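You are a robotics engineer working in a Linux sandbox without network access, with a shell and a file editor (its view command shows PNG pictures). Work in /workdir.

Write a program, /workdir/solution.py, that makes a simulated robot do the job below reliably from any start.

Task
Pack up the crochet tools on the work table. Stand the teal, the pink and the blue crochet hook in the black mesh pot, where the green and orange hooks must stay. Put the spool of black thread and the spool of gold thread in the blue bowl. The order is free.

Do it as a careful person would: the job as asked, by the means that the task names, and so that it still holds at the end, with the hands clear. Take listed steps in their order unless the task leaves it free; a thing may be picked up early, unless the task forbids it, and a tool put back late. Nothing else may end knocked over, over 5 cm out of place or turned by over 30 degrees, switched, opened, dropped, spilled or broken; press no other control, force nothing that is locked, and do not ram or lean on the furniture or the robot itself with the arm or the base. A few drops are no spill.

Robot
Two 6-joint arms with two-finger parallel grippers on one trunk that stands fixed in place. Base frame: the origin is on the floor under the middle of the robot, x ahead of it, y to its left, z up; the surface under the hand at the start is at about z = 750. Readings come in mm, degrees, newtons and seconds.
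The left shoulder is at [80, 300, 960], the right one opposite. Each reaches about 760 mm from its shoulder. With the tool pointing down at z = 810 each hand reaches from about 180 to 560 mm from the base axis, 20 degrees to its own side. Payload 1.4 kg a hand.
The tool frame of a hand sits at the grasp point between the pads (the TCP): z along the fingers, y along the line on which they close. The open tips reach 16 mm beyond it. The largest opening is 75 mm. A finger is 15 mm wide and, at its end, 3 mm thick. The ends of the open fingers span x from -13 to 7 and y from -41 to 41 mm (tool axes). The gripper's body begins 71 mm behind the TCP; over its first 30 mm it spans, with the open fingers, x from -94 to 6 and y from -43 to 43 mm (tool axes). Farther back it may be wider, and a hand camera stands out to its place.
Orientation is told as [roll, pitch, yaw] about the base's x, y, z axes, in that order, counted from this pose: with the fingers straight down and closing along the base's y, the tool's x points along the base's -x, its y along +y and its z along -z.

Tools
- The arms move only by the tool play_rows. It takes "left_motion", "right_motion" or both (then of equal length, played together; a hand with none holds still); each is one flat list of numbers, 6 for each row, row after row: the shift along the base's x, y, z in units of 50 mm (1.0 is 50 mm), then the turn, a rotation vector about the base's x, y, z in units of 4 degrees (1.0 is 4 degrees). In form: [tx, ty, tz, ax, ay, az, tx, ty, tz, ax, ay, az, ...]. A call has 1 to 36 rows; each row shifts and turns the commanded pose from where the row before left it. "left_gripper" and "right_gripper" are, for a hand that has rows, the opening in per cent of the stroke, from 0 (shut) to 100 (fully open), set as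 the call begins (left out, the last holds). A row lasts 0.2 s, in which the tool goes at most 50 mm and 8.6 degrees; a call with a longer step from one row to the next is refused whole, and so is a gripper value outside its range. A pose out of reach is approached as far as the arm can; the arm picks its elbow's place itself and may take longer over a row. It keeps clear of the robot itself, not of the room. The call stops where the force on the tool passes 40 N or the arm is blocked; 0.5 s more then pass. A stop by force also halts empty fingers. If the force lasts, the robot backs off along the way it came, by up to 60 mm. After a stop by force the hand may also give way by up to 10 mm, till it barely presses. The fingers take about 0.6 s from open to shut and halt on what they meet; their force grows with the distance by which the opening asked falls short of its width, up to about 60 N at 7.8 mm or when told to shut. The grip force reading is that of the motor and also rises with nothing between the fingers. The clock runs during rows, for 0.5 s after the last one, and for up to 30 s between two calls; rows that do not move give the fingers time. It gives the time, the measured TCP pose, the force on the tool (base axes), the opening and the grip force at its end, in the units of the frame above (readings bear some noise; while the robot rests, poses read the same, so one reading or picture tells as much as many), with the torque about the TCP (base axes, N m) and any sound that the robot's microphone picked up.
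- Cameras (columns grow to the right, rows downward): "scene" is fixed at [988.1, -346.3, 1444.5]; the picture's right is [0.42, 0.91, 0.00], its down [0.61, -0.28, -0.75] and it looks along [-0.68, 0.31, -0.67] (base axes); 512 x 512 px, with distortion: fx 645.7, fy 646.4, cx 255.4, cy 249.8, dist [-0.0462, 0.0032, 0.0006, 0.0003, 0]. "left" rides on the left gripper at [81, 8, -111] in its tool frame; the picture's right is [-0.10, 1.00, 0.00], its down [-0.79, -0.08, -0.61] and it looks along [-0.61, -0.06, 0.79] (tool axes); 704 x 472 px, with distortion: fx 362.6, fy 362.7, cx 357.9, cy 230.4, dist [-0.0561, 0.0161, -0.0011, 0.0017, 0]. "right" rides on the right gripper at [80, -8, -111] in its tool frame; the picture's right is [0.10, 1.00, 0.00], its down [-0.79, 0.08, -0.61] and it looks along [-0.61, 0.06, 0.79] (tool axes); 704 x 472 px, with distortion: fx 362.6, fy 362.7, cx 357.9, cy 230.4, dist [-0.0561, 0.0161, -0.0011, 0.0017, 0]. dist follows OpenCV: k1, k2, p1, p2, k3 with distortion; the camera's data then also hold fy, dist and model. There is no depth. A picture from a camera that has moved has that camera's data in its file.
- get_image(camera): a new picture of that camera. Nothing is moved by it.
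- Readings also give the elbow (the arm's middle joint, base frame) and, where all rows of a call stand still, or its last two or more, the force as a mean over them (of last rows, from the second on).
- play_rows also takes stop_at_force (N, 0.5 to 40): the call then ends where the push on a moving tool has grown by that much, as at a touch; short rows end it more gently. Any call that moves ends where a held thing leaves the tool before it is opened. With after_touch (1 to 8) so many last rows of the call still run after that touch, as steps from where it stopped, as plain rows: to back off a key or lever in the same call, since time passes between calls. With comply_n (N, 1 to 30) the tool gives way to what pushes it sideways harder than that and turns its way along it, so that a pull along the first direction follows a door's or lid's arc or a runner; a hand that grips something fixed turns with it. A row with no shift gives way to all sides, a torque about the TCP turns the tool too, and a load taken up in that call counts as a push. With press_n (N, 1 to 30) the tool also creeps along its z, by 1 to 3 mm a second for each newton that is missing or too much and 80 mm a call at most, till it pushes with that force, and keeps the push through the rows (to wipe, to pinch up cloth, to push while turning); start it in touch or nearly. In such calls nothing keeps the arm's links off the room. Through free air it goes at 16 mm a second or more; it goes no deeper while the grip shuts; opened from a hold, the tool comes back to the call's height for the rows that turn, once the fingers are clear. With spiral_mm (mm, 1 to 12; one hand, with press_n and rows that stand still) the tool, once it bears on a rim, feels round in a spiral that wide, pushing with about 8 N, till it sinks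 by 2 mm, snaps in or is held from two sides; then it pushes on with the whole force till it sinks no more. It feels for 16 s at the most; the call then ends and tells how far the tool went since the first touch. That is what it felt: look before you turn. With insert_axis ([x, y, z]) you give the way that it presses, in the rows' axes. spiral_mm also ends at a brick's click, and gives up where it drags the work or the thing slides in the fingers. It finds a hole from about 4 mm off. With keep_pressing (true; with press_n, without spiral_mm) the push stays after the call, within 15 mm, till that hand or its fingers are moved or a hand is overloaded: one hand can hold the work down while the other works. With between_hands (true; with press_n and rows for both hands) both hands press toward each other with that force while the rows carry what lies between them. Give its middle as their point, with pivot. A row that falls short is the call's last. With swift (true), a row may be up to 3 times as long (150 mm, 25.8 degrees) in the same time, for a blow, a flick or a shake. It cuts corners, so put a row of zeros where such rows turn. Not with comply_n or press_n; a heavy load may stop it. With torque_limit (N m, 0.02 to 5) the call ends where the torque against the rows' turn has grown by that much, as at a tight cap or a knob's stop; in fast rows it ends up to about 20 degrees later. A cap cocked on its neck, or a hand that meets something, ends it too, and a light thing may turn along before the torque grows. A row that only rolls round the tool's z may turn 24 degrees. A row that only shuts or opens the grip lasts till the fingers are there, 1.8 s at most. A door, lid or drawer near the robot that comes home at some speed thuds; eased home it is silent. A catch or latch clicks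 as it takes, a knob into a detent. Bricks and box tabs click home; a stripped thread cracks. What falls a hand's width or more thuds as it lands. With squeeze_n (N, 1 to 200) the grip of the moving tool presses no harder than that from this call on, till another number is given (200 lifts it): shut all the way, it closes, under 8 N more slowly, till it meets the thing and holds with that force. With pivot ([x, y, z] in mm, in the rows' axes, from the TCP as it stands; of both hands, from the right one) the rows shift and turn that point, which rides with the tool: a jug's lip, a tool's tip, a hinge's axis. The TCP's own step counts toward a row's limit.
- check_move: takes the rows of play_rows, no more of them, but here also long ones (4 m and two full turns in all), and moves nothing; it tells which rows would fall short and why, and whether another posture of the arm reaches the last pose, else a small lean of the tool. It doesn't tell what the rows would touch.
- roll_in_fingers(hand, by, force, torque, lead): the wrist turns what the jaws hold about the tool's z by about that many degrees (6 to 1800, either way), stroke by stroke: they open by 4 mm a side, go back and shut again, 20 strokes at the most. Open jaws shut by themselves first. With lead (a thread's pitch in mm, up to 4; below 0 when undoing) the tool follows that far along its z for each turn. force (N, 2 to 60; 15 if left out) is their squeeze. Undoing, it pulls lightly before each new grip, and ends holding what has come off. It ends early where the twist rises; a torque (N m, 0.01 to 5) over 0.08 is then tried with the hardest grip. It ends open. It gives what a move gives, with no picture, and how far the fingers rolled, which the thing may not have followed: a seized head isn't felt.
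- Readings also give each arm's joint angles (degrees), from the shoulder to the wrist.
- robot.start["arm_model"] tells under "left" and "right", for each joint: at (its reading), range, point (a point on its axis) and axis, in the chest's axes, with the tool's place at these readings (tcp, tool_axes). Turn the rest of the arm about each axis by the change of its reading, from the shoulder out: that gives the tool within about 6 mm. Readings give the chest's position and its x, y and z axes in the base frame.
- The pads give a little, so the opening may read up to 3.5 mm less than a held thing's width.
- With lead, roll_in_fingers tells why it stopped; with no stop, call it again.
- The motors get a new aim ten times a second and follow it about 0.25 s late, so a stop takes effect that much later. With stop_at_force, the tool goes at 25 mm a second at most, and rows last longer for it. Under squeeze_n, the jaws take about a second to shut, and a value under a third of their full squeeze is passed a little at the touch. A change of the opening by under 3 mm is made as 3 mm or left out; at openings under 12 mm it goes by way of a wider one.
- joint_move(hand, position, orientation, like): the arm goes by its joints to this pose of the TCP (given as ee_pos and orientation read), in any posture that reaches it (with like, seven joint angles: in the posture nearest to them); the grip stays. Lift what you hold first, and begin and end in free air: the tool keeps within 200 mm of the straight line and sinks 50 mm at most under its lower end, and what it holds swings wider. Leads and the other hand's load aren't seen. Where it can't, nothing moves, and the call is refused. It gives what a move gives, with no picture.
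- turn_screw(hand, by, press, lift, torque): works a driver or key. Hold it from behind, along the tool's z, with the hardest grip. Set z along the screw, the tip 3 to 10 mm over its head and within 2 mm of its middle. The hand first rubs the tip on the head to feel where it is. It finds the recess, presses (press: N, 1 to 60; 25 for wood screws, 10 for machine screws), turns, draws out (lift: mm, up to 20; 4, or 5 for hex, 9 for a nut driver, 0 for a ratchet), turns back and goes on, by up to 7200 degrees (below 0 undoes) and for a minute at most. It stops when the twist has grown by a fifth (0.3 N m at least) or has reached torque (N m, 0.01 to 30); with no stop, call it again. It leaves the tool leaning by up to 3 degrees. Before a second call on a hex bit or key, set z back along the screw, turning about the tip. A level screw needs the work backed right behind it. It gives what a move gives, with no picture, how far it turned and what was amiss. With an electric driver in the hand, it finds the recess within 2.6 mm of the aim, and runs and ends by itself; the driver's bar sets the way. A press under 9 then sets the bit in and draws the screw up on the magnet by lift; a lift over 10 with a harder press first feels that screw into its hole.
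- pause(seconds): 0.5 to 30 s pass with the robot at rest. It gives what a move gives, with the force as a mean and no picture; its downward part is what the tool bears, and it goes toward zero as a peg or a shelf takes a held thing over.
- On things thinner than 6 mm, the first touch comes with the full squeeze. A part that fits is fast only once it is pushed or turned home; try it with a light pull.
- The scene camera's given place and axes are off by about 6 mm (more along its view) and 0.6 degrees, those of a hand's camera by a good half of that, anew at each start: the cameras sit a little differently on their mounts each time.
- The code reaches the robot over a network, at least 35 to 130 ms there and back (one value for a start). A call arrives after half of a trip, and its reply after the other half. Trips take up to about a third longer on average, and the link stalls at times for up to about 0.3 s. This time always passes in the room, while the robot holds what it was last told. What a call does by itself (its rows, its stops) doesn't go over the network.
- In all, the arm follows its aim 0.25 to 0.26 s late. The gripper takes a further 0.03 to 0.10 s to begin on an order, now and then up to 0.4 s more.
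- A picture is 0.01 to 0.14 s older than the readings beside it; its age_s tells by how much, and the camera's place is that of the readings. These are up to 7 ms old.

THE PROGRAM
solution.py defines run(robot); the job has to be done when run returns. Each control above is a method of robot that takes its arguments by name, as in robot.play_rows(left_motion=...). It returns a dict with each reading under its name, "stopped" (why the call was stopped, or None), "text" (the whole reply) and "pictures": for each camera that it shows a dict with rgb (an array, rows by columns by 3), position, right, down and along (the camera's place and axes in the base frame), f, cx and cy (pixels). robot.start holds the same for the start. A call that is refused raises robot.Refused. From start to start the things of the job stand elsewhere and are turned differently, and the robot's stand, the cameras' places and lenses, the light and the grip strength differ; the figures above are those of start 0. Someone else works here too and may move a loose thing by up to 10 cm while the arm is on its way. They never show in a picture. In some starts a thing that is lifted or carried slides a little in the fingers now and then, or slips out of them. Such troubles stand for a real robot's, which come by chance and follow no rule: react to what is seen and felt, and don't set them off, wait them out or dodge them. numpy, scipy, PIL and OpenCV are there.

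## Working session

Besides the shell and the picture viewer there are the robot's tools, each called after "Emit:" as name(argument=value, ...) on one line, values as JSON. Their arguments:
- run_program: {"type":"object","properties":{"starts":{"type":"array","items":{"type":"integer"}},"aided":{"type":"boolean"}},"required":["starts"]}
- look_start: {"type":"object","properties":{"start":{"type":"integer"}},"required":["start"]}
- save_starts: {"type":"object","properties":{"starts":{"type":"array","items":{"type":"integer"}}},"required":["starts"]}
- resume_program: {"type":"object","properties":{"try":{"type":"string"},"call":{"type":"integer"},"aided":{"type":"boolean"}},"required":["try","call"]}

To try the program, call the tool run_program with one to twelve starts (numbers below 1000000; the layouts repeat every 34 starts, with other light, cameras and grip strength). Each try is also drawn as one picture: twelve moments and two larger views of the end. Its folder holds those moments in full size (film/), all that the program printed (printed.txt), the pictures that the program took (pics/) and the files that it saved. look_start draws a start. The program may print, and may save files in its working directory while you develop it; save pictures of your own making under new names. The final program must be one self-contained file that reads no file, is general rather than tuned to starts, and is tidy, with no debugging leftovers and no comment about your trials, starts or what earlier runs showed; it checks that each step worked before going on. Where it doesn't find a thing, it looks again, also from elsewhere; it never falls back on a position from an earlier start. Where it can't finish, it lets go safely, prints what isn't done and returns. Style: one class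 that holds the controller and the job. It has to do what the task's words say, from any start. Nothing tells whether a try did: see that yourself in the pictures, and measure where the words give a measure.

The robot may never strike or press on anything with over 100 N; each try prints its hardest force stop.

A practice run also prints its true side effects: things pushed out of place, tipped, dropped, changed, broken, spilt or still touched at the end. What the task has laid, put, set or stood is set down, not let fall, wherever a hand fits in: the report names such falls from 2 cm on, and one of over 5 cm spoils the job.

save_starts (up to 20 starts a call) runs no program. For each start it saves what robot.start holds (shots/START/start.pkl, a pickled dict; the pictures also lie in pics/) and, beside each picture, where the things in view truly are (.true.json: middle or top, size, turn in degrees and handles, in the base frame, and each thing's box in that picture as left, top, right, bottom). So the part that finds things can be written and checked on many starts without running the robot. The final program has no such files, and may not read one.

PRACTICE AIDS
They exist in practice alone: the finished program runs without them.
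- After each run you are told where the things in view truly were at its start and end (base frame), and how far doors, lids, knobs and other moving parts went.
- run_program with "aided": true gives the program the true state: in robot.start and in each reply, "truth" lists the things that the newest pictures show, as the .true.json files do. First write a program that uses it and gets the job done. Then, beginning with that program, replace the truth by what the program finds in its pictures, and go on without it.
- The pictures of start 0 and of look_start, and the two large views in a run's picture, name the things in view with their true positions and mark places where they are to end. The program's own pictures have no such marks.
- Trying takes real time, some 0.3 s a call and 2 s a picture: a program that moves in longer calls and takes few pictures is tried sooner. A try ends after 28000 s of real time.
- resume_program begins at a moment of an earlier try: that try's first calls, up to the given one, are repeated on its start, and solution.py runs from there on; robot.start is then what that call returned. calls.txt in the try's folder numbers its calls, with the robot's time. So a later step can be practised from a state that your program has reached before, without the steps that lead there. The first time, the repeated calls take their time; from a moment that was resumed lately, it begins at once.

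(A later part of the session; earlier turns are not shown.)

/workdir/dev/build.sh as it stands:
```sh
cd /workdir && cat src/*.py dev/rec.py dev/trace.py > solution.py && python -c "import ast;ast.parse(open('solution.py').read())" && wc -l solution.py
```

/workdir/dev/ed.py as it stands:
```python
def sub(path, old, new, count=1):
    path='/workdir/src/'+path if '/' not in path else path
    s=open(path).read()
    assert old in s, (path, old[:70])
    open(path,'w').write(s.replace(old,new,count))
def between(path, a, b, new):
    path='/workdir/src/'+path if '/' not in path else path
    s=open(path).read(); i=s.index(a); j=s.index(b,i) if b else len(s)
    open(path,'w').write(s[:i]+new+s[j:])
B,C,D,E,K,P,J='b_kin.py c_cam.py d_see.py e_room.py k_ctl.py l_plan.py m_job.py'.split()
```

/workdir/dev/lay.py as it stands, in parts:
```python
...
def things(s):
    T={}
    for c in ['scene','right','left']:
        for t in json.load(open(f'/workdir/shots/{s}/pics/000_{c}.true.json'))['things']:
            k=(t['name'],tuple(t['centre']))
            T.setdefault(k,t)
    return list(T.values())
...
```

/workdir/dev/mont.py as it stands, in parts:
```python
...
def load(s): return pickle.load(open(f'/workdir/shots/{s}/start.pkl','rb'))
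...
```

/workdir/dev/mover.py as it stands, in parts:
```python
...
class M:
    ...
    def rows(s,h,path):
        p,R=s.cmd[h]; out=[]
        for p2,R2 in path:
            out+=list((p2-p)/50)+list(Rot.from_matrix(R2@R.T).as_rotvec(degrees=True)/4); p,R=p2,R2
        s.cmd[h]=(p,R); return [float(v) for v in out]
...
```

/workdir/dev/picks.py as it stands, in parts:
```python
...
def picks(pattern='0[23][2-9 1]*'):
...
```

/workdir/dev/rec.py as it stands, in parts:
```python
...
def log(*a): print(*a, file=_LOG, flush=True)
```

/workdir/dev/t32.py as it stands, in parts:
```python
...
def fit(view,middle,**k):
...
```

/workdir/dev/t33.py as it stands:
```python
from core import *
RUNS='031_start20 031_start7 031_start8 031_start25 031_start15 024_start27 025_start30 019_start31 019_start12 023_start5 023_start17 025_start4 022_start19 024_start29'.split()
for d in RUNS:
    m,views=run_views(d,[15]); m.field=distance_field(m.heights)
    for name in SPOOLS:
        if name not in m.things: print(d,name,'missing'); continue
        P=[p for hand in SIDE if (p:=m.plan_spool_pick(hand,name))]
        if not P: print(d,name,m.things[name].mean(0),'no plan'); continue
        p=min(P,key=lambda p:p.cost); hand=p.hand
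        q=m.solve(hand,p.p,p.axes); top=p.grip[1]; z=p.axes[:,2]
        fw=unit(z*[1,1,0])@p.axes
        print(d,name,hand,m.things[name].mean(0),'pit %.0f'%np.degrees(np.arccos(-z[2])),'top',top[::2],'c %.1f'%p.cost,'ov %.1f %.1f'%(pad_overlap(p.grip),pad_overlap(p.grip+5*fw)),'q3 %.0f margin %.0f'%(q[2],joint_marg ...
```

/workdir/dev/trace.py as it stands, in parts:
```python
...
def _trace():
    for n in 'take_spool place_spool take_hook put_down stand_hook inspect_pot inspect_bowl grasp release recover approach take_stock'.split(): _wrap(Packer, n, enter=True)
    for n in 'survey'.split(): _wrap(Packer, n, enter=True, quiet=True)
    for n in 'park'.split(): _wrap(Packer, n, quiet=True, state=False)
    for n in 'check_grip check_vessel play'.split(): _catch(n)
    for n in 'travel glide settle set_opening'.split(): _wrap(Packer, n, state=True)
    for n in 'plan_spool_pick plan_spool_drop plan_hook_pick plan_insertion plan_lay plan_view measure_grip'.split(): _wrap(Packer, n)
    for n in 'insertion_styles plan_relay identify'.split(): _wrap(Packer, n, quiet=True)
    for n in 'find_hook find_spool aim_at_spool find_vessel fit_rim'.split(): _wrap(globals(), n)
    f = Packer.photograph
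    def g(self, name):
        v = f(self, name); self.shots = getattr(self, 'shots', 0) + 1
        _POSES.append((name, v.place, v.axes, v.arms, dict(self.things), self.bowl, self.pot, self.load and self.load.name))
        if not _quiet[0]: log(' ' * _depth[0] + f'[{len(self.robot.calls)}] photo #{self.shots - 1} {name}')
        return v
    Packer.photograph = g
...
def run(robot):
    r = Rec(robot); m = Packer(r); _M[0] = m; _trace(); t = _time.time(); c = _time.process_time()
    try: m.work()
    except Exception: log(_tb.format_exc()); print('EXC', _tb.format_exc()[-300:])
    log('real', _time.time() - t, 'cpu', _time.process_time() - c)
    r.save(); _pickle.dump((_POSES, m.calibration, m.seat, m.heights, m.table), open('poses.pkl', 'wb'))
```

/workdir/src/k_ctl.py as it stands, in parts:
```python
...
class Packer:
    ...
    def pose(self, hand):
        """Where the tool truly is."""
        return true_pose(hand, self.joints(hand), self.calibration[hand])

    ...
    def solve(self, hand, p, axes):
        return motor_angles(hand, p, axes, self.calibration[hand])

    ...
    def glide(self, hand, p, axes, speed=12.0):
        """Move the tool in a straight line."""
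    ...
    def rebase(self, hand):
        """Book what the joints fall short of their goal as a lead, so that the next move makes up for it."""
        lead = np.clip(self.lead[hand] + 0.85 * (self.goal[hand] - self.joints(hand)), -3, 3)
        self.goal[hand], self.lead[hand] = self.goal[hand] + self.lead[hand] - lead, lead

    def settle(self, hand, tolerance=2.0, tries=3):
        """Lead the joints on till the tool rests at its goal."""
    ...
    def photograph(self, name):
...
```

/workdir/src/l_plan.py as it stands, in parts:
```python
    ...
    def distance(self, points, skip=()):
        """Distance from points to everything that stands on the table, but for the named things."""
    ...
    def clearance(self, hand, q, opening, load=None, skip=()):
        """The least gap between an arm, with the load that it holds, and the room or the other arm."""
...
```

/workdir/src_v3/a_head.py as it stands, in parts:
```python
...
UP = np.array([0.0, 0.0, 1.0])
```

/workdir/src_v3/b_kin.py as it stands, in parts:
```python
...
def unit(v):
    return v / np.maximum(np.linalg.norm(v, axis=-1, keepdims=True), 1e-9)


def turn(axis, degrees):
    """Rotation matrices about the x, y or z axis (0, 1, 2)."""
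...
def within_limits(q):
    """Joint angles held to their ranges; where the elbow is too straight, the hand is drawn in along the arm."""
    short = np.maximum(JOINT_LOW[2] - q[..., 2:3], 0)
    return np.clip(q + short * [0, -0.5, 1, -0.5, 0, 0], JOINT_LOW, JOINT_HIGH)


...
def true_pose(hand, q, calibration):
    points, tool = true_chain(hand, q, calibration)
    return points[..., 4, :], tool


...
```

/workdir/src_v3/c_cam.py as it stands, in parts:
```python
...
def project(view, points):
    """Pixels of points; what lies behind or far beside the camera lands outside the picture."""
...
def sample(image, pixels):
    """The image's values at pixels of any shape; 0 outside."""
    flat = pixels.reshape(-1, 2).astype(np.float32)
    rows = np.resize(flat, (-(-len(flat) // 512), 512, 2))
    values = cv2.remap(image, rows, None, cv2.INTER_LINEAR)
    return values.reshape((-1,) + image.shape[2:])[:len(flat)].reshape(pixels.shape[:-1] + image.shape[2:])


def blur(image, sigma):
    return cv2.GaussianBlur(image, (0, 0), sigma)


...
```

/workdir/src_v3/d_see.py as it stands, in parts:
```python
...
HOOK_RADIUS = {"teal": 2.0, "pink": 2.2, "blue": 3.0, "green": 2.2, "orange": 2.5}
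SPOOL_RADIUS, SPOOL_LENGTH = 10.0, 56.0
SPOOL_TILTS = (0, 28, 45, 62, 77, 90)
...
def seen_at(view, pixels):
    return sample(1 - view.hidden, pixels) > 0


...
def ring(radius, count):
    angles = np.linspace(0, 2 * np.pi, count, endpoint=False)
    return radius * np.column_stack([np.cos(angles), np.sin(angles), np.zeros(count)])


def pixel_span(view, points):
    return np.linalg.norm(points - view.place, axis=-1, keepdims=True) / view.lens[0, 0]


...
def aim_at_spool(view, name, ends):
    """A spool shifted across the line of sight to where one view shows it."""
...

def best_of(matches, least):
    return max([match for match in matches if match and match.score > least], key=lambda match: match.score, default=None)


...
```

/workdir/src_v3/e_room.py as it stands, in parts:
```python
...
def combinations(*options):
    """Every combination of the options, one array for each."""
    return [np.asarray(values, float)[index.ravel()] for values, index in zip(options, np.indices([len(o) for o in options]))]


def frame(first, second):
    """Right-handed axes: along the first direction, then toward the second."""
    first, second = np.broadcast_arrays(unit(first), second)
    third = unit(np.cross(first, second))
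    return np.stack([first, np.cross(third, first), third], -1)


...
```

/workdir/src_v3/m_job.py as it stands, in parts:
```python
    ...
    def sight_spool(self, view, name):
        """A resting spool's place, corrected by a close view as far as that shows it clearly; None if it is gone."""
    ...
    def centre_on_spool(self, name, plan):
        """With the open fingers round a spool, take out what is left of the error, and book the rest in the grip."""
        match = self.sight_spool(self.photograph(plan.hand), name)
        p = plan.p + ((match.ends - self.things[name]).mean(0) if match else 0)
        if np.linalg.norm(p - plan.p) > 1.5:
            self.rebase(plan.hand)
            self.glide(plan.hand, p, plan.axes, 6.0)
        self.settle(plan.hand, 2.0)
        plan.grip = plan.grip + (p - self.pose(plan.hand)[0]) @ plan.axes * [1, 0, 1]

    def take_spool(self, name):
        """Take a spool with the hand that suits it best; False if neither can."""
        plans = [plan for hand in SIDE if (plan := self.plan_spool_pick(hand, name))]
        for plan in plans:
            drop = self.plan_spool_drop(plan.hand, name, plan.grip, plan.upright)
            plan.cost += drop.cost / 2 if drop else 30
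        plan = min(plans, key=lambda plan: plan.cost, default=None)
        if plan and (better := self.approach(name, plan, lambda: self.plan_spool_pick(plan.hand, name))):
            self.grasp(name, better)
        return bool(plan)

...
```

```bash
cd /workdir/dev; python - <<'E'
from ed import *
between(P,"        order = [i for i in np.argsort(bound)","        return costs\n","""        order = np.array([i for i in np.argsort(bound) if margin[i] > 0.7][:20000], int)
        for first in range(0, len(order), 250):
            batch, room = order[first:first + 250], np.inf
            if (costs < bound[batch[0]]).sum() >= keep:
                break
            for q, (_, opening) in zip(angles, stages):
                if len(batch):
                    room = np.minimum(room, self.clearance(hand, q[batch], opening[rows[batch]], skip=skip))
                    batch, room = batch[room > -2], room[room > -2]
            costs[rows[batch]] = bound[batch] + 12 * np.exp(-room / 5)
""")
E
time python t33.py
```

```text
031_start20 black left [723.6 173.6 778. ] pit 57 top [-12.  -0.] c 1.4 ov 19.8 15.1 q3 51 margin 21 room 18.6
031_start20 gold left [748.2 125.9 778. ] pit 68 top [-7.  2.] c 6.2 ov 12.4 14.4 q3 42 margin 12 room 6.9
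031_start7 black right [764.  -35.3 778. ] pit 72 top [-5.  9.] c 19.9 ov 11.5 1.4 q3 34 margin 4 room 6.8
031_start7 gold left [683.3  19.8 778. ] pit 57 top [-12.  -0.] c 1.4 ov 19.8 15.1 q3 56 margin 26 room 17.3
031_start8 black right [757.5 -24.8 778. ] pit 64 top [-10.   6.] c 8.9 ov 15.8 2.9 q3 39 margin 9 room 9.5
031_start8 gold left [636.9 114.1 778. ] pit 47 top [-9. -8.] c 0.5 ov 18.4 23.1 q3 68 margin 38 room 28.4
031_start25 black right [742.7 -30.3 778. ] pit 66 top [-12.   0.] c 10.8 ov 23.6 21.1 q3 39 margin 9 room 11.2
031_start25 gold left [687.4 126.9 778. ] pit 53 top [-9. -8.] c 0.8 ov 16.8 20.6 q3 61 margin 31 room 27.4
031_start15 black right [718.5 -73.2 778. ] pit 57 top [-12.  -0.] c 2.9 ov 19.8 15.1 q3 52 margin 22 room 9.6
031_start15 gold left [697.3  53.1 778. ] pit 57 top [-12.   0.] c 1.2 ov 19.8 15.1 q3 56 margin 26 room 17.5
024_start27 black left [626.   13.4 778. ] pit 47 top [-9. -8.] c 0.6 ov 18.4 23.1 q3 62 margin 32 room 23.9
024_start27 gold left [749.2  93.6 778. ] pit 66 top [-7.  2.] c 2.4 ov 12.6 14.7 q3 47 margin 17 room 15.5
025_start30 black left [738.3  84.1 778. ] pit 66 top [-7.  2.] c 2.7 ov 12.6 14.7 q3 55 margin 25 room 11.9
025_start30 gold left [643.2  71.  778. ] pit 47 top [-9. -8.] c 0.5 ov 18.4 23.1 q3 69 margin 39 room 30.2
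019_start31 black left [773.4  29.6 778. ] pit 72 top [-9.  9.] c 16.4 ov 13.0 0.1 q3 33 margin 3 room 9.3
019_start31 gold left [772.1 131.9 778. ] pit 66 top [-7.  2.] c 2.5 ov 12.6 14.7 q3 44 margin 14 room 16.6
019_start12 black right [786.5 -29.8 778. ] pit 76 top [-10.   6.] c 20.7 ov 22.3 7.1 q3 34 margin 4 room 4.7
019_start12 gold left [738.   88.6 778. ] pit 64 top [-12.   0.] c 2.6 ov 18.3 19.0 q3 55 margin 25 room 12.3
023_start5 black left [769.2  84.  778. ] pit 70 top [-5.  9.] c 11.4 ov 10.1 1.3 q3 37 margin 7 room 8.9
023_start5 gold right [744.2  25.  778. ] pit 68 top [-5.  5.] c 7.5 ov 10.3 9.9 q3 35 margin 5 room 8.5
023_start17 black right [716.8 -12.9 778. ] pit 66 top [-7.  2.] c 2.8 ov 12.6 14.7 q3 48 margin 18 room 18.0
023_start17 gold left [686.1  50.7 778. ] pit 57 top [-12.  -0.] c 1.5 ov 19.8 15.1 q3 60 margin 30 room 17.4
025_start4 black left [717.1   5.8 778. ] pit 64 top [-7.  2.] c 1.8 ov 12.9 14.9 q3 51 margin 21 room 19.2
025_start4 gold left [538.4  98.1 778. ] pit 30 top [-9. -8.] c 0.2 ov 24.8 22.0 q3 89 margin 59 room 34.1
022_start19 black left [717.6  32.8 778. ] pit 64 top [-12.  -0.] c 2.4 ov 18.3 19.0 q3 48 margin 18 room 16.0
022_start19 gold left [718.5 102.9 778. ] pit 61 top [-7.  2.] c 2.1 ov 13.2 14.5 q3 56 margin 26 room 14.7
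024_start29 black right [722.1 -35.  778. ] pit 66 top [-7.  2.] c 2.7 ov 12.6 14.7 q3 50 margin 20 room 12.7
024_start29 gold left [541.1 154.9 778. ] pit 40 top [-9. -8.] c 0.2 ov 21.0 23.9 q3 106 margin 69 room 27.4
real	1m43.091s
user	1m54.856s
sys	0m4.371s
```

```bash
cd /workdir/dev; python - <<'E'
from ed import *
sub(D,"SPOOL_RADIUS, SPOOL_LENGTH = 10.0, 56.0","SPOOL_RADIUS, THREAD_RADIUS, SPOOL_LENGTH = 10.0, 8.6, 56.0")
sub(D,"def best_of(matches, least):",'''def range_spool(view, middle):
    """A standing spool's middle, from its edges in one close view from above; its size there tells its distance."""
    toward = unit((view.place - middle) * [1, 1, 0])
    arc, side = turn(2, np.linspace(-63, 63, 9)) @ toward, np.cross(UP, toward)
    rims = [(SPOOL_RADIUS, -28), (THREAD_RADIUS, -23), (SPOOL_RADIUS, 23), (-SPOOL_RADIUS, 28)]
    flanks = [(THREAD_RADIUS, z) for z in np.linspace(-20, 20, 12)] + [(SPOOL_RADIUS, z) for z in (-26.5, -24.5, 24.5, 26.5)]
    outline = np.vstack([r * arc + z * UP for r, z in rims] + [s * r * side + z * UP for s in (1, -1) for r, z in flanks])
    across = np.repeat([UP, side], [len(rims) * len(arc), 2 * len(flanks)], 0) * pixel_span(view, middle)
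    sight = frame(middle - view.place, [0.01, 0, 1])
    for depth, width, count, sigma in ((10, 7, 19, 1.4), (3, 1, 9, 0.8)):
        image = blur(np.log(view.colour + 12), sigma)
        middles = middle + np.column_stack(combinations(np.linspace(-depth, depth, 13), *[np.linspace(-width, width, count)] * 2)) @ sight.T
        inner, outer = (sample(image, project(view, middles[:, None] + outline + k * sigma * across)) for k in (-1.2, 1.2))
        scores = np.sqrt(np.minimum(np.linalg.norm(inner - outer, axis=-1), 0.9)).mean(1)
        weights = np.exp((scores - scores.max()) / 0.008)
        middle = weights @ middles / weights.sum()
    return Record(middle=middle, score=scores.max())


def best_of(matches, least):''')
between(J,"        match = self.sight_spool(self.photograph(plan.hand), name)\n","    def take_spool",'''        hand, expected = plan.hand, self.things[name].mean(0)
        view = self.photograph(hand)
        match = self.sight_spool(view, name)
        middle = match.ends.mean(0) if match else expected
        outline = plan.upright and best_of([range_spool(view, expected)], 0.6)
        if outline:
            # Fingers that stop short of a spool's axis squeeze it out; to reach a little past it does no harm.
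            ahead = unit((middle - view.place) * [1, 1, 0])
            middle = middle + ahead * np.clip((outline.middle - middle) @ ahead + 2.5, 0, 8)
        p = plan.p + middle - expected
        if np.linalg.norm(p - plan.p) > 1.5:
            self.rebase(hand)
            self.glide(hand, true_pose(hand, within_limits(self.solve(hand, p, plan.axes)), self.calibration[hand])[0], plan.axes, 6.0)
        self.settle(hand, 2.0)
        plan.grip = plan.grip + (p - self.pose(hand)[0]) @ plan.axes * [1, 0, 1]

''')
sub('/workdir/dev/trace.py',"'find_hook find_spool aim_at_spool","'find_hook find_spool range_spool aim_at_spool")
E
cat > t34.py <<'E'
from core import *
D=pickle.load(open('/workdir/cache/picks.pkl','rb'))
for r in D:
    v=r.view; mid=r.ends.mean(0); m=Packer.__new__(Packer); m.things={r.name:r.ends}; m.heights=r.heights
    a=m.sight_spool(v,r.name); mm=a.ends.mean(0) if a else mid
    o=range_spool(v,mid); fw=unit((mid-v.place)*[1,1,0])
    if r.pitch>50: print(r.run,r.name,r.pitch,'sight %.1f'%((mm-mid)@fw),'s %.2f depth %.1f'%(o.score,(o.middle-mid)@fw),'extra %.1f'%(np.clip((o.middle-mm)@fw+2.5,0,8)*(o.score>0.6)))
E
python t34.py; sh build.sh
```

```text
019_start12 black 76 sight 0.0 s 0.22 depth 3.2 extra 0.0
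019_start31 black 72 sight 0.0 s 0.45 depth -6.6 extra 0.0
019_start7 black 72 sight 0.0 s 0.38 depth -1.9 extra 0.0
019_start8 black 66 sight -0.0 s 0.50 depth 3.4 extra 0.0
022_start13 black 61 sight -0.0 s 0.66 depth -2.9 extra 0.0
022_start19 black 64 sight 0.0 s 0.39 depth -4.9 extra 0.0
022_start19 gold 61 sight 0.0 s 0.48 depth -5.1 extra 0.0
022_start19 gold 61 sight 0.0 s 0.49 depth -7.7 extra 0.0
022_start19 gold 57 sight 0.0 s 0.66 depth -5.1 extra 0.0
022_start2 black 57 sight -0.0 s 0.72 depth -2.5 extra 0.0
022_start22 black 61 sight 0.0 s 0.63 depth -5.8 extra 0.0
022_start22 gold 53 sight -0.0 s 0.71 depth -8.2 extra 0.0
022_start23 black 64 sight 0.0 s 0.72 depth -1.1 extra 1.4
023_start14 black 57 sight 0.0 s 0.64 depth -1.9 extra 0.6
023_start17 black 64 sight 0.0 s 0.46 depth -0.5 extra 0.0
023_start17 gold 64 sight 0.0 s 0.59 depth -1.4 extra 0.0
023_start18 black 61 sight 0.0 s 0.55 depth -2.2 extra 0.0
023_start5 black 70 sight 0.0 s 0.71 depth 2.6 extra 5.1
023_start5 gold 68 sight 0.0 s 0.56 depth -4.7 extra 0.0
024_start21 black 61 sight 0.0 s 0.47 depth -5.5 extra 0.0
024_start26 black 61 sight 0.0 s 0.65 depth 2.4 extra 4.9
024_start27 gold 66 sight 0.0 s 0.63 depth -5.0 extra 0.0
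024_start29 black 64 sight 0.0 s 0.46 depth -8.5 extra 0.0
024_start29 gold 53 sight 0.0 s 0.59 depth 6.4 extra 0.0
025_start1 black 61 sight 0.0 s 0.49 depth -2.7 extra 0.0
025_start1 gold 53 sight 0.0 s 0.74 depth -5.7 extra 0.0
025_start30 black 66 sight 0.0 s 0.73 depth 2.7 extra 5.2
025_start32 black 61 sight 0.0 s 0.69 depth -6.0 extra 0.0
025_start33 black 53 sight -0.1 s 0.68 depth 0.5 extra 3.0
025_start4 black 64 sight 0.0 s 0.47 depth -0.4 extra 0.0
031_start15 black 61 sight 0.0 s 0.41 depth -1.9 extra 0.0
031_start15 gold 57 sight 0.2 s 0.63 depth -7.1 extra 0.0
031_start20 black 57 sight -0.0 s 0.65 depth 2.8 extra 5.3
031_start20 gold 68 sight 0.0 s 0.69 depth -3.8 extra 0.0
031_start25 black 66 sight 0.0 s 0.55 depth -0.7 extra 0.0
031_start25 gold 53 sight -0.0 s 0.69 depth -4.4 extra 0.0
031_start7 black 72 sight 0.0 s 0.38 depth -0.5 extra 0.0
031_start7 gold 66 sight 0.0 s 0.65 depth -2.3 extra 0.2
031_start8 black 66 sight -0.0 s 0.47 depth 2.1 extra 0.0
1899 solution.py
```

```bash
cd /workdir/dev; cat > t35.py <<'E'
from core import *
from t32 import outline
D=pickle.load(open('/workdir/cache/picks.pkl','rb'))
def prof(view,middle,sig=0.8,**k):
    pts,nrm=outline(view,middle,**k); across=frame(middle-view.place,[0.01,0,1])
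    g=blur(np.log(view.colour+12),sig); sp=pixel_span(view,middle)[0]; out=[]
    for d in np.arange(-14,15,2.0):
        M=middle+d*across[:,0]+np.column_stack(combinations(np.linspace(-6,6,41),np.linspace(-5,5,35)))@across[:,1:].T
        P=M[:,None]+pts; step=nrm*sp*sig*1.2
        e=np.linalg.norm(sample(g,project(view,P+step))-sample(g,project(view,P-step)),axis=-1)
        s=np.sqrt(np.minimum(e,0.9)).mean(1); out.append((s.max(),*(M[s.argmax()]-middle)))
    return np.array(out)
if __name__=='__main__':
  for r in D:
    if r.pitch<57: continue
    v=r.view; mid=r.ends.mean(0); o=prof(v,mid); fw=unit((mid-v.place)*[1,1,0]); i=o[:,0].argmax()
    print(r.run[1:3]+r.run[9:].rjust(3),r.name[:4],r.pitch,' '.join('%2d'%(100*x) for x in o[:,0]),'| fw %.1f z %.1f'%(o[i,1:]@fw,o[i,3]))
E
python t35.py
```

```text
19 12 blac 76 23 22 22 22 22 23 22 22 23 23 23 23 22 22 22 | fw -14.1 z -4.4
19 31 blac 72 46 46 46 45 45 44 44 43 42 42 43 43 43 42 42 | fw -13.7 z -5.0
19  7 blac 72 40 40 38 38 38 38 39 39 38 38 38 37 37 37 37 | fw -14.1 z 0.2
19  8 blac 66 45 46 46 45 45 47 49 50 50 49 49 48 47 47 48 | fw 2.1 z -2.9
22 13 blac 61 59 58 58 60 64 69 73 69 70 68 64 58 59 59 58 | fw -2.1 z -2.0
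22 19 blac 64 45 44 43 45 45 44 41 39 40 39 38 38 38 38 39 | fw -6.2 z 5.8
22 19 gold 61 51 52 50 52 52 51 50 50 50 51 51 51 52 51 51 | fw -12.0 z 2.5
22 19 gold 61 52 54 52 54 53 50 51 51 51 50 50 50 50 53 53 | fw -12.0 z -2.5
22 19 gold 57 57 57 58 62 64 64 63 62 59 58 58 59 58 56 56 | fw -4.0 z -0.2
22  2 blac 57 61 60 62 66 68 71 74 73 72 70 68 65 60 63 65 | fw -2.0 z 0.2
22 22 blac 61 60 58 61 63 64 66 64 63 63 59 59 56 57 60 61 | fw -4.0 z -0.8
22 23 blac 64 67 64 65 68 71 74 75 72 72 71 64 63 62 63 65 | fw -2.0 z -1.8
23 14 blac 57 53 54 54 57 59 62 64 66 64 63 63 60 59 57 58 | fw -0.3 z -2.1
23 17 blac 64 41 41 40 41 41 40 39 39 39 39 38 38 39 38 37 | fw -14.0 z 1.3
23 17 gold 64 50 52 52 52 56 61 65 68 63 64 59 57 60 61 61 | fw 0.0 z -0.6
23 18 blac 61 49 50 50 50 51 52 52 52 51 50 50 50 50 50 50 | fw -2.1 z -1.1
23  5 blac 70 56 59 56 58 63 65 69 70 68 69 65 61 60 57 58 | fw 0.2 z -2.4
23  5 gold 68 51 54 55 53 53 54 54 57 60 58 57 57 54 54 55 | fw 2.1 z -2.3
24 21 blac 61 49 50 49 48 47 48 47 47 49 50 47 47 47 47 49 | fw -12.1 z -3.2
24 26 blac 61 49 51 50 54 57 63 65 66 66 64 61 58 56 58 58 | fw -0.0 z -2.4
24 27 gold 66 62 59 63 65 67 67 66 65 62 59 60 60 58 57 58 | fw -3.9 z -1.1
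24 29 blac 64 43 42 41 41 40 40 40 39 40 39 39 39 38 38 37 | fw -14.0 z 1.7
25  1 blac 61 50 49 48 48 49 49 49 49 46 46 47 46 47 49 48 | fw -14.3 z -4.2
25 30 blac 66 58 62 64 62 65 68 72 73 71 70 67 62 61 59 62 | fw 0.1 z -1.5
25 32 blac 61 63 65 69 72 72 73 72 69 66 66 65 61 62 67 68 | fw -4.0 z -0.1
25  4 blac 64 45 45 46 46 45 45 45 46 47 47 45 46 47 45 45 | fw 1.9 z 4.8
31 15 blac 61 41 41 42 41 40 40 40 40 39 39 39 40 39 39 40 | fw -10.4 z -4.9
31 15 gold 57 54 53 58 61 64 64 61 58 56 54 55 54 52 52 54 | fw -6.2 z -1.9
31 20 blac 57 58 59 62 63 60 62 64 66 67 67 67 66 66 64 59 | fw 3.9 z -2.1
31 20 gold 68 57 56 58 63 64 62 62 65 67 70 68 68 64 61 61 | fw 4.1 z -2.8
31 25 blac 66 51 48 49 51 54 55 57 54 52 52 49 50 50 50 52 | fw -2.0 z -0.9
31  7 blac 72 38 38 39 39 39 39 38 38 39 38 39 37 37 37 36 | fw -6.2 z 2.9
31  7 gold 66 57 58 54 54 61 64 71 67 65 58 57 59 59 60 63 | fw -2.0 z -0.6
31  8 blac 66 44 43 45 47 48 47 47 48 49 48 48 46 45 46 47 | fw 2.2 z -4.4
```

```bash
cd /workdir/dev; python - <<'E'
from ed import *
between(D,"    sight = frame(middle - view.place, [0.01, 0, 1])\n    for depth, width","def best_of",'''    shifts = np.column_stack(combinations(np.linspace(-12, 12, 13), np.linspace(-6, 6, 41), np.linspace(-5, 5, 35)))
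    middles = middle + shifts @ frame(middle - view.place, [0.01, 0, 1]).T
    image = blur(np.log(view.colour + 12), 0.8)
    inner, outer = (sample(image, project(view, middles[:, None] + outline + k * across)) for k in (-1, 1))
    scores = np.sqrt(np.minimum(np.linalg.norm(inner - outer, axis=-1), 0.9)).mean(1)
    weights = np.exp((scores - scores.max()) / 0.008)
    return Record(middle=weights @ middles / weights.sum(), score=scores.max())


''')
E
cat > t34.py <<'E'
from core import *
import time
D=pickle.load(open('/workdir/cache/picks.pkl','rb'))
for r in D:
    v=r.view; mid=r.ends.mean(0); m=Packer.__new__(Packer); m.things={r.name:r.ends}; m.heights=r.heights
    pts=project(v, r.ends[r.ends[:, 2].argmax()] + ring(SPOOL_RADIUS, 8) - 8 * UP)
    h0=seen_at(v,pts).sum()
    a=m.sight_spool(v,r.name); mm=a.ends.mean(0) if a else mid
    h1=seen_at(v,pts).sum(); b=aim_at_spool(v,r.name,r.ends)
    t=time.time(); o=range_spool(v,mid); fw=unit((mid-v.place)*[1,1,0])
    if r.pitch>45: print(r.run,r.name,r.pitch,h0,h1,'aim %.2f'%b.score,(b.ends-r.ends)[0],'sight',mm-mid,'s %.2f depth %.1f'%(o.score,(o.middle-mid)@fw),'extra %.1f'%(np.clip((o.middle-mm)@fw+2.5,0,8)*(o.score>0.6)),'%.1fs'%(time.time()-t))
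E
python t34.py
```

```text
019_start12 black 76 8 0 aim 0.00 [-0.  0.  0.] sight [0. 0. 0.] s 0.23 depth 1.4 extra 0.0 0.3s
019_start31 black 72 8 0 aim 0.00 [0. 0. 0.] sight [0. 0. 0.] s 0.46 depth -7.8 extra 0.0 0.2s
019_start7 black 72 8 1 aim 0.00 [ 0. -0.  0.] sight [0. 0. 0.] s 0.40 depth -6.7 extra 0.0 0.2s
019_start8 black 66 8 8 aim 0.28 [ 1.1 -5.6  3.3] sight [ 0.1 -0.6  0. ] s 0.51 depth 4.6 extra 0.0 0.2s
022_start13 black 61 8 8 aim 0.27 [-8.7 -3.2 -5.7] sight [-0.7 -0.2  0. ] s 0.67 depth -2.7 extra 0.0 0.2s
022_start19 black 64 8 0 aim 0.00 [-0.1 -0.2  0.2] sight [0. 0. 0.] s 0.42 depth -6.7 extra 0.0 0.2s
022_start19 gold 61 8 8 aim 0.01 [-0.   0.1 -0. ] sight [0. 0. 0.] s 0.52 depth -7.2 extra 0.0 0.2s
022_start19 gold 61 8 8 aim 0.01 [-0.   0.1 -0.1] sight [0. 0. 0.] s 0.53 depth -8.3 extra 0.0 0.2s
022_start19 gold 57 8 8 aim 0.24 [ 0.5  1.7 -0.4] sight [0. 0. 0.] s 0.66 depth -4.8 extra 0.0 0.2s
022_start2 black 57 8 8 aim 0.33 [ 2.7  7.9 -0.2] sight [0.9 2.5 0. ] s 0.72 depth -2.5 extra 0.0 0.2s
022_start22 black 61 8 8 aim 0.18 [0.2 3.2 0.1] sight [0. 0. 0.] s 0.64 depth -4.0 extra 0.0 0.2s
022_start22 gold 53 8 8 aim 0.30 [ 0.   0.3 -0.3] sight [0.  0.1 0. ] s 0.71 depth -8.0 extra 0.0 0.2s
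022_start23 black 64 8 8 aim 0.21 [-1.7 -6.5 -0.4] sight [0. 0. 0.] s 0.73 depth -4.6 extra 0.0 0.2s
023_start10 gold 47 8 8 aim 0.77 [0.7 0.5 0.7] sight [0.7 0.5 0. ] s 0.71 depth -2.6 extra 0.0 0.2s
023_start14 black 57 8 8 aim 0.13 [ 2.2  6.9 -3.7] sight [0. 0. 0.] s 0.65 depth -1.4 extra 1.1 0.2s
023_start17 black 64 8 0 aim 0.29 [ 1.2 -3.2  7. ] sight [0. 0. 0.] s 0.46 depth -5.9 extra 0.0 0.2s
023_start17 gold 64 8 8 aim 0.07 [-1.1  1.7  3. ] sight [0. 0. 0.] s 0.63 depth 3.0 extra 5.5 0.2s
023_start18 black 61 8 8 aim 0.00 [ 3.   4.7 -4. ] sight [0. 0. 0.] s 0.55 depth -2.7 extra 0.0 0.3s
023_start5 black 70 8 8 aim 0.21 [0.4 0.9 1.1] sight [0. 0. 0.] s 0.72 depth 2.2 extra 4.7 0.2s
023_start5 gold 68 8 8 aim 0.09 [-1.   1.5  1.6] sight [0. 0. 0.] s 0.59 depth -4.0 extra 0.0 0.2s
024_start21 black 61 8 5 aim 0.29 [-1.6 -7.3  4.7] sight [0. 0. 0.] s 0.49 depth -6.1 extra 0.0 0.2s
024_start24 black 47 8 8 aim 0.60 [2.4 1.8 0.8] sight [2.4 1.8 0. ] s 0.73 depth -0.1 extra 2.2 0.2s
024_start26 black 61 8 8 aim 0.22 [ 3.9  6.3 -1.1] sight [0. 0. 0.] s 0.65 depth 1.4 extra 3.9 0.2s
024_start27 black 47 8 8 aim 0.34 [1.8 2.4 1.7] sight [0.7 0.9 0. ] s 0.74 depth -4.2 extra 0.0 0.2s
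024_start27 gold 66 8 8 aim 0.15 [ 1.   2.7 -0.8] sight [0. 0. 0.] s 0.67 depth -8.0 extra 0.0 0.2s
024_start28 black 47 8 8 aim 0.60 [ 2.2  8.6 -0.5] sight [2.2 8.6 0. ] s 0.76 depth -1.7 extra 0.9 0.2s
024_start29 black 64 8 2 aim 0.32 [-2.1  9.6  7.7] sight [0. 0. 0.] s 0.47 depth -9.4 extra 0.0 0.2s
024_start29 gold 53 8 8 aim 0.20 [0.3 0.5 3.9] sight [0. 0. 0.] s 0.62 depth -0.7 extra 1.8 0.2s
025_start1 black 61 8 8 aim 0.20 [-2.2 -5.6  5.1] sight [0. 0. 0.] s 0.47 depth 2.3 extra 0.0 0.2s
025_start1 gold 53 8 8 aim 0.20 [ 0.1  1.6 -1.6] sight [0. 0. 0.] s 0.74 depth -5.1 extra 0.0 0.2s
025_start30 black 66 8 8 aim 0.06 [-0.5 -1.2  0.9] sight [0. 0. 0.] s 0.73 depth 2.2 extra 4.7 0.2s
025_start32 black 61 8 8 aim 0.17 [ 0.5  2.7 -2.5] sight [0. 0. 0.] s 0.70 depth -5.2 extra 0.0 0.2s
025_start33 black 53 8 8 aim 0.31 [ 2.9  8.5 -2.1] sight [0.7 2.  0. ] s 0.69 depth 0.5 extra 3.1 0.2s
025_start4 black 64 8 0 aim 0.00 [-0.7 -1.3  3.4] sight [0. 0. 0.] s 0.49 depth -0.5 extra 0.0 0.2s
025_start9 gold 47 8 8 aim 0.68 [ 0.8  3.  -0.6] sight [0.8 3.  0. ] s 0.71 depth -4.8 extra 0.0 0.2s
031_start15 black 61 8 5 aim 0.23 [-3.9  5.1 -2.4] sight [0. 0. 0.] s 0.43 depth -2.2 extra 0.0 0.2s
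031_start15 gold 57 8 8 aim 0.40 [ 0.  -0.6  3.4] sight [ 0.  -0.4  0. ] s 0.63 depth -6.9 extra 0.0 0.2s
031_start20 black 57 8 8 aim 0.27 [-0.   0.5 -2.2] sight [-0.  0.  0.] s 0.65 depth 2.3 extra 4.9 0.2s
031_start20 gold 68 8 8 aim 0.16 [ 0.8  2.6 -3.3] sight [0. 0. 0.] s 0.70 depth -3.1 extra 0.0 0.2s
031_start25 black 66 8 8 aim 0.55 [-2.9  7.5  4.6] sight [-2.9  7.5  0. ] s 0.56 depth -1.0 extra 0.0 0.2s
031_start25 gold 53 8 8 aim 0.31 [ 0.7  2.3 -0.1] sight [0.2 0.5 0. ] s 0.69 depth -4.5 extra 0.0 0.2s
031_start7 black 72 8 0 aim 0.00 [0. 0. 0.] sight [0. 0. 0.] s 0.40 depth -5.0 extra 0.0 0.2s
031_start7 gold 66 8 8 aim 0.19 [-0.7  2.5  5.8] sight [0. 0. 0.] s 0.65 depth -2.1 extra 0.4 0.2s
031_start8 black 66 8 8 aim 0.26 [ 1.1 -5.8  2.3] sight [ 0.  -0.1  0. ] s 0.49 depth 3.2 extra 0.0 0.2s
031_start8 gold 47 8 8 aim 0.50 [ 0.3 -0.7  2.2] sight [ 0.3 -0.7  0. ] s 0.72 depth -2.6 extra 0.0 0.2s
```

```bash
cd /workdir/dev; cat > t36.py <<'E'
from core import *
import t32, inspect
D=pickle.load(open('/workdir/cache/picks.pkl','rb'))
r=[r for r in D if r.run=='031_start20' and r.name=='gold'][0]
v=r.view; mid=r.ends.mean(0); fw=unit((mid-v.place)*[1,1,0])
o=range_spool(v,mid); print(o.middle-mid,o.score, v.place-mid)
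m2,s=t32.fit(v,mid); print(m2-mid,s)
ims=[]
for m in (o.middle,m2):
    u=project(v,mid); k=3; M=np.array([[k,0,200-u[0]*k],[0,k,330-u[1]*k]])
    im=cv2.warpAffine((255*(v.rgb/255)**0.7).astype(np.uint8),M,(400,600),flags=cv2.INTER_CUBIC)
    for q in project(v,m+t32.outline(v,m)[0]): cv2.circle(im,tuple(np.round(M@[*q,1]).astype(int)),2,(0,255,0),-1)
    ims.append(im)
cv2.imwrite('o.png',np.hstack(ims)[...,::-1])
E
python t36.py
```

```text
[-2.7  1.9 -0.7] 0.7023932 [-138.2   36.    -5.9]
[ 4.8  0.1 -2.9] 0.71594566
```

View /workdir/dev/o.png

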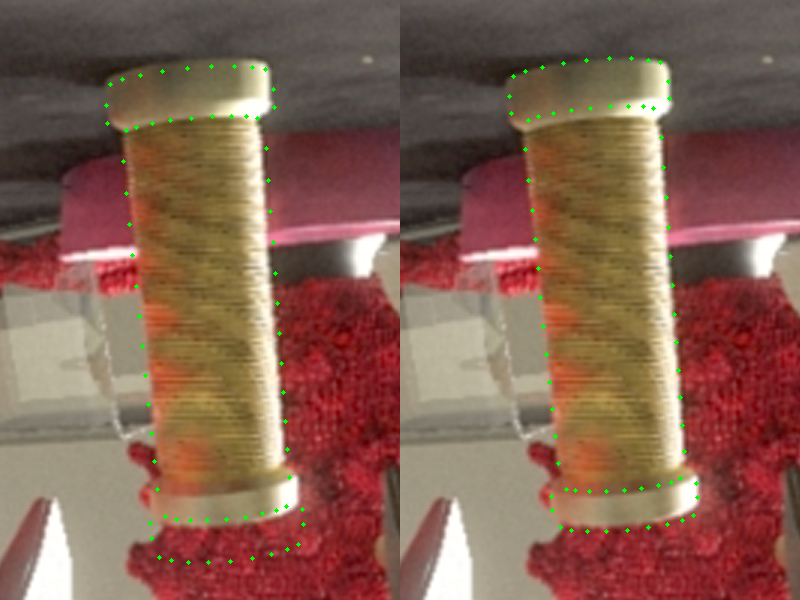

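```bash
cd /workdir/dev; python - <<'E'
from ed import *
sub(D,"in one close view from above; its size","in one close view; its size")
sub(D,"""    toward = unit((view.place - middle) * [1, 1, 0])
    arc, side""","""    toward, height = unit((view.place - middle) * [1, 1, 0]), view.place[2] - middle[2]
    arc, side""")
sub(D,"""    rims = [(SPOOL_RADIUS, -28), (THREAD_RADIUS, -23), (SPOOL_RADIUS, 23), (-SPOOL_RADIUS, 28)]
""","""    rims = [(-SPOOL_RADIUS if s * height > 28 else SPOOL_RADIUS, 28 * s) for s in (1, -1)]
    rims += [(THREAD_RADIUS if s * height < 23 else SPOOL_RADIUS, 23 * s) for s in (1, -1)]
""")
E
sed -i 's/if r.pitch>45: print/o=range_spool(v,mid)\n    if r.pitch>45: print/; s/,h0,h1,.aim %.2f.%b.score,(b.ends-r.ends)\[0\]//' t34.py; sed -i "s/'extra %.1f'/'side %.1f'%((o.middle-mid)@np.cross(UP,fw)),'extra %.1f'/" t34.py; python t34.py
```

```text
019_start12 black 76 sight [0. 0. 0.] s 0.24 depth 1.6 side -2.9 extra 0.0 0.5s
019_start31 black 72 sight [0. 0. 0.] s 0.47 depth -6.9 side -0.7 extra 0.0 0.4s
019_start7 black 72 sight [0. 0. 0.] s 0.41 depth -5.5 side -1.3 extra 0.0 0.4s
019_start8 black 66 sight [ 0.1 -0.6  0. ] s 0.51 depth 1.9 side 0.0 extra 0.0 0.4s
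022_start13 black 61 sight [-0.7 -0.2  0. ] s 0.74 depth -1.9 side 0.0 extra 0.7 0.4s
022_start19 black 64 sight [0. 0. 0.] s 0.46 depth -8.2 side -1.2 extra 0.0 0.4s
022_start19 gold 61 sight [0. 0. 0.] s 0.53 depth 1.4 side 1.2 extra 0.0 0.4s
022_start19 gold 61 sight [0. 0. 0.] s 0.55 depth -6.0 side 1.3 extra 0.0 0.3s
022_start19 gold 57 sight [0. 0. 0.] s 0.66 depth -4.4 side 0.3 extra 0.0 0.4s
022_start2 black 57 sight [0.9 2.5 0. ] s 0.75 depth -1.4 side 1.3 extra 1.1 0.4s
022_start22 black 61 sight [0. 0. 0.] s 0.68 depth -4.1 side 0.8 extra 0.0 0.4s
022_start22 gold 53 sight [0.  0.1 0. ] s 0.70 depth -7.1 side -1.9 extra 0.0 0.4s
022_start23 black 64 sight [0. 0. 0.] s 0.76 depth -2.2 side 1.3 extra 0.3 0.4s
023_start10 gold 47 sight [0.7 0.5 0. ] s 0.71 depth -2.6 side -0.0 extra 0.0 0.4s
023_start14 black 57 sight [0. 0. 0.] s 0.67 depth -0.1 side 2.6 extra 2.4 0.4s
023_start17 black 64 sight [0. 0. 0.] s 0.42 depth -6.6 side -2.2 extra 0.0 0.4s
023_start17 gold 64 sight [0. 0. 0.] s 0.69 depth -0.0 side -0.5 extra 2.5 0.3s
023_start18 black 61 sight [0. 0. 0.] s 0.53 depth -1.1 side 0.4 extra 0.0 0.4s
023_start5 black 70 sight [0. 0. 0.] s 0.71 depth 0.7 side 1.5 extra 3.2 0.4s
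023_start5 gold 68 sight [0. 0. 0.] s 0.61 depth 2.5 side -0.7 extra 5.0 0.4s
024_start21 black 61 sight [0. 0. 0.] s 0.51 depth -3.4 side 3.3 extra 0.0 0.4s
024_start24 black 47 sight [2.4 1.8 0. ] s 0.73 depth -0.1 side 1.4 extra 2.2 0.4s
024_start26 black 61 sight [0. 0. 0.] s 0.68 depth -0.2 side 1.3 extra 2.3 0.4s
024_start27 black 47 sight [0.7 0.9 0. ] s 0.74 depth -4.2 side 0.3 extra 0.0 0.4s
024_start27 gold 66 sight [0. 0. 0.] s 0.68 depth -4.4 side 0.8 extra 0.0 0.4s
024_start28 black 47 sight [2.2 8.6 0. ] s 0.76 depth -1.7 side 0.4 extra 0.9 0.4s
024_start29 black 64 sight [0. 0. 0.] s 0.44 depth -8.4 side 2.2 extra 0.0 0.4s
024_start29 gold 53 sight [0. 0. 0.] s 0.61 depth 1.3 side 0.1 extra 3.8 0.4s
025_start1 black 61 sight [0. 0. 0.] s 0.51 depth -4.9 side 1.4 extra 0.0 0.4s
025_start1 gold 53 sight [0. 0. 0.] s 0.72 depth -4.2 side -0.3 extra 0.0 0.4s
025_start30 black 66 sight [0. 0. 0.] s 0.74 depth -0.1 side 2.8 extra 2.4 0.4s
025_start32 black 61 sight [0. 0. 0.] s 0.74 depth -4.8 side 0.4 extra 0.0 0.4s
025_start33 black 53 sight [0.7 2.  0. ] s 0.70 depth 1.8 side 1.7 extra 4.4 0.4s
025_start4 black 64 sight [0. 0. 0.] s 0.48 depth 0.2 side 1.5 extra 0.0 0.5s
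025_start9 gold 47 sight [0.8 3.  0. ] s 0.71 depth -4.8 side 0.9 extra 0.0 0.4s
031_start15 black 61 sight [0. 0. 0.] s 0.43 depth -4.4 side 1.6 extra 0.0 0.4s
031_start15 gold 57 sight [ 0.  -0.4  0. ] s 0.65 depth -5.4 side 0.1 extra 0.0 0.4s
031_start20 black 57 sight [-0.  0.  0.] s 0.69 depth 4.5 side -0.7 extra 7.1 0.4s
031_start20 gold 68 sight [0. 0. 0.] s 0.72 depth 4.5 side 1.2 extra 7.0 0.4s
031_start25 black 66 sight [-2.9  7.5  0. ] s 0.59 depth -2.2 side 1.0 extra 0.0 0.4s
031_start25 gold 53 sight [0.2 0.5 0. ] s 0.68 depth -3.5 side 0.5 extra 0.0 0.4s
031_start7 black 72 sight [0. 0. 0.] s 0.40 depth -3.7 side 0.1 extra 0.0 0.4s
031_start7 gold 66 sight [0. 0. 0.] s 0.72 depth -2.0 side 2.1 extra 0.5 0.4s
031_start8 black 66 sight [ 0.  -0.1  0. ] s 0.50 depth 0.9 side 0.3 extra 0.0 0.4s
031_start8 gold 47 sight [ 0.3 -0.7  0. ] s 0.72 depth -2.6 side -1.1 extra 0.0 0.4s
```

```bash
cd /workdir/dev; python - <<'E'
from ed import *
between(J,"        hand, expected = plan.hand, self.things[name].mean(0)\n","        if np.linalg.norm(p - plan.p) > 1.5",'''        hand, middle, p = plan.hand, self.things[name].mean(0), plan.p
        view = self.photograph(hand)
        match = plan.upright and best_of([range_spool(view, middle)], 0.6)
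        if match:
            # Fingers that stop short of a spool's axis squeeze it out; to reach a little past it does no harm.
            sight = frame((middle - view.place) * [1, 1, 0], UP)
            ahead, _, aside = (match.middle - middle) @ sight
            p = p + sight @ [np.clip(ahead + 2.5, 0, 8), 0, aside]
''')
E
sh build.sh
```

```text
1896 solution.py
```

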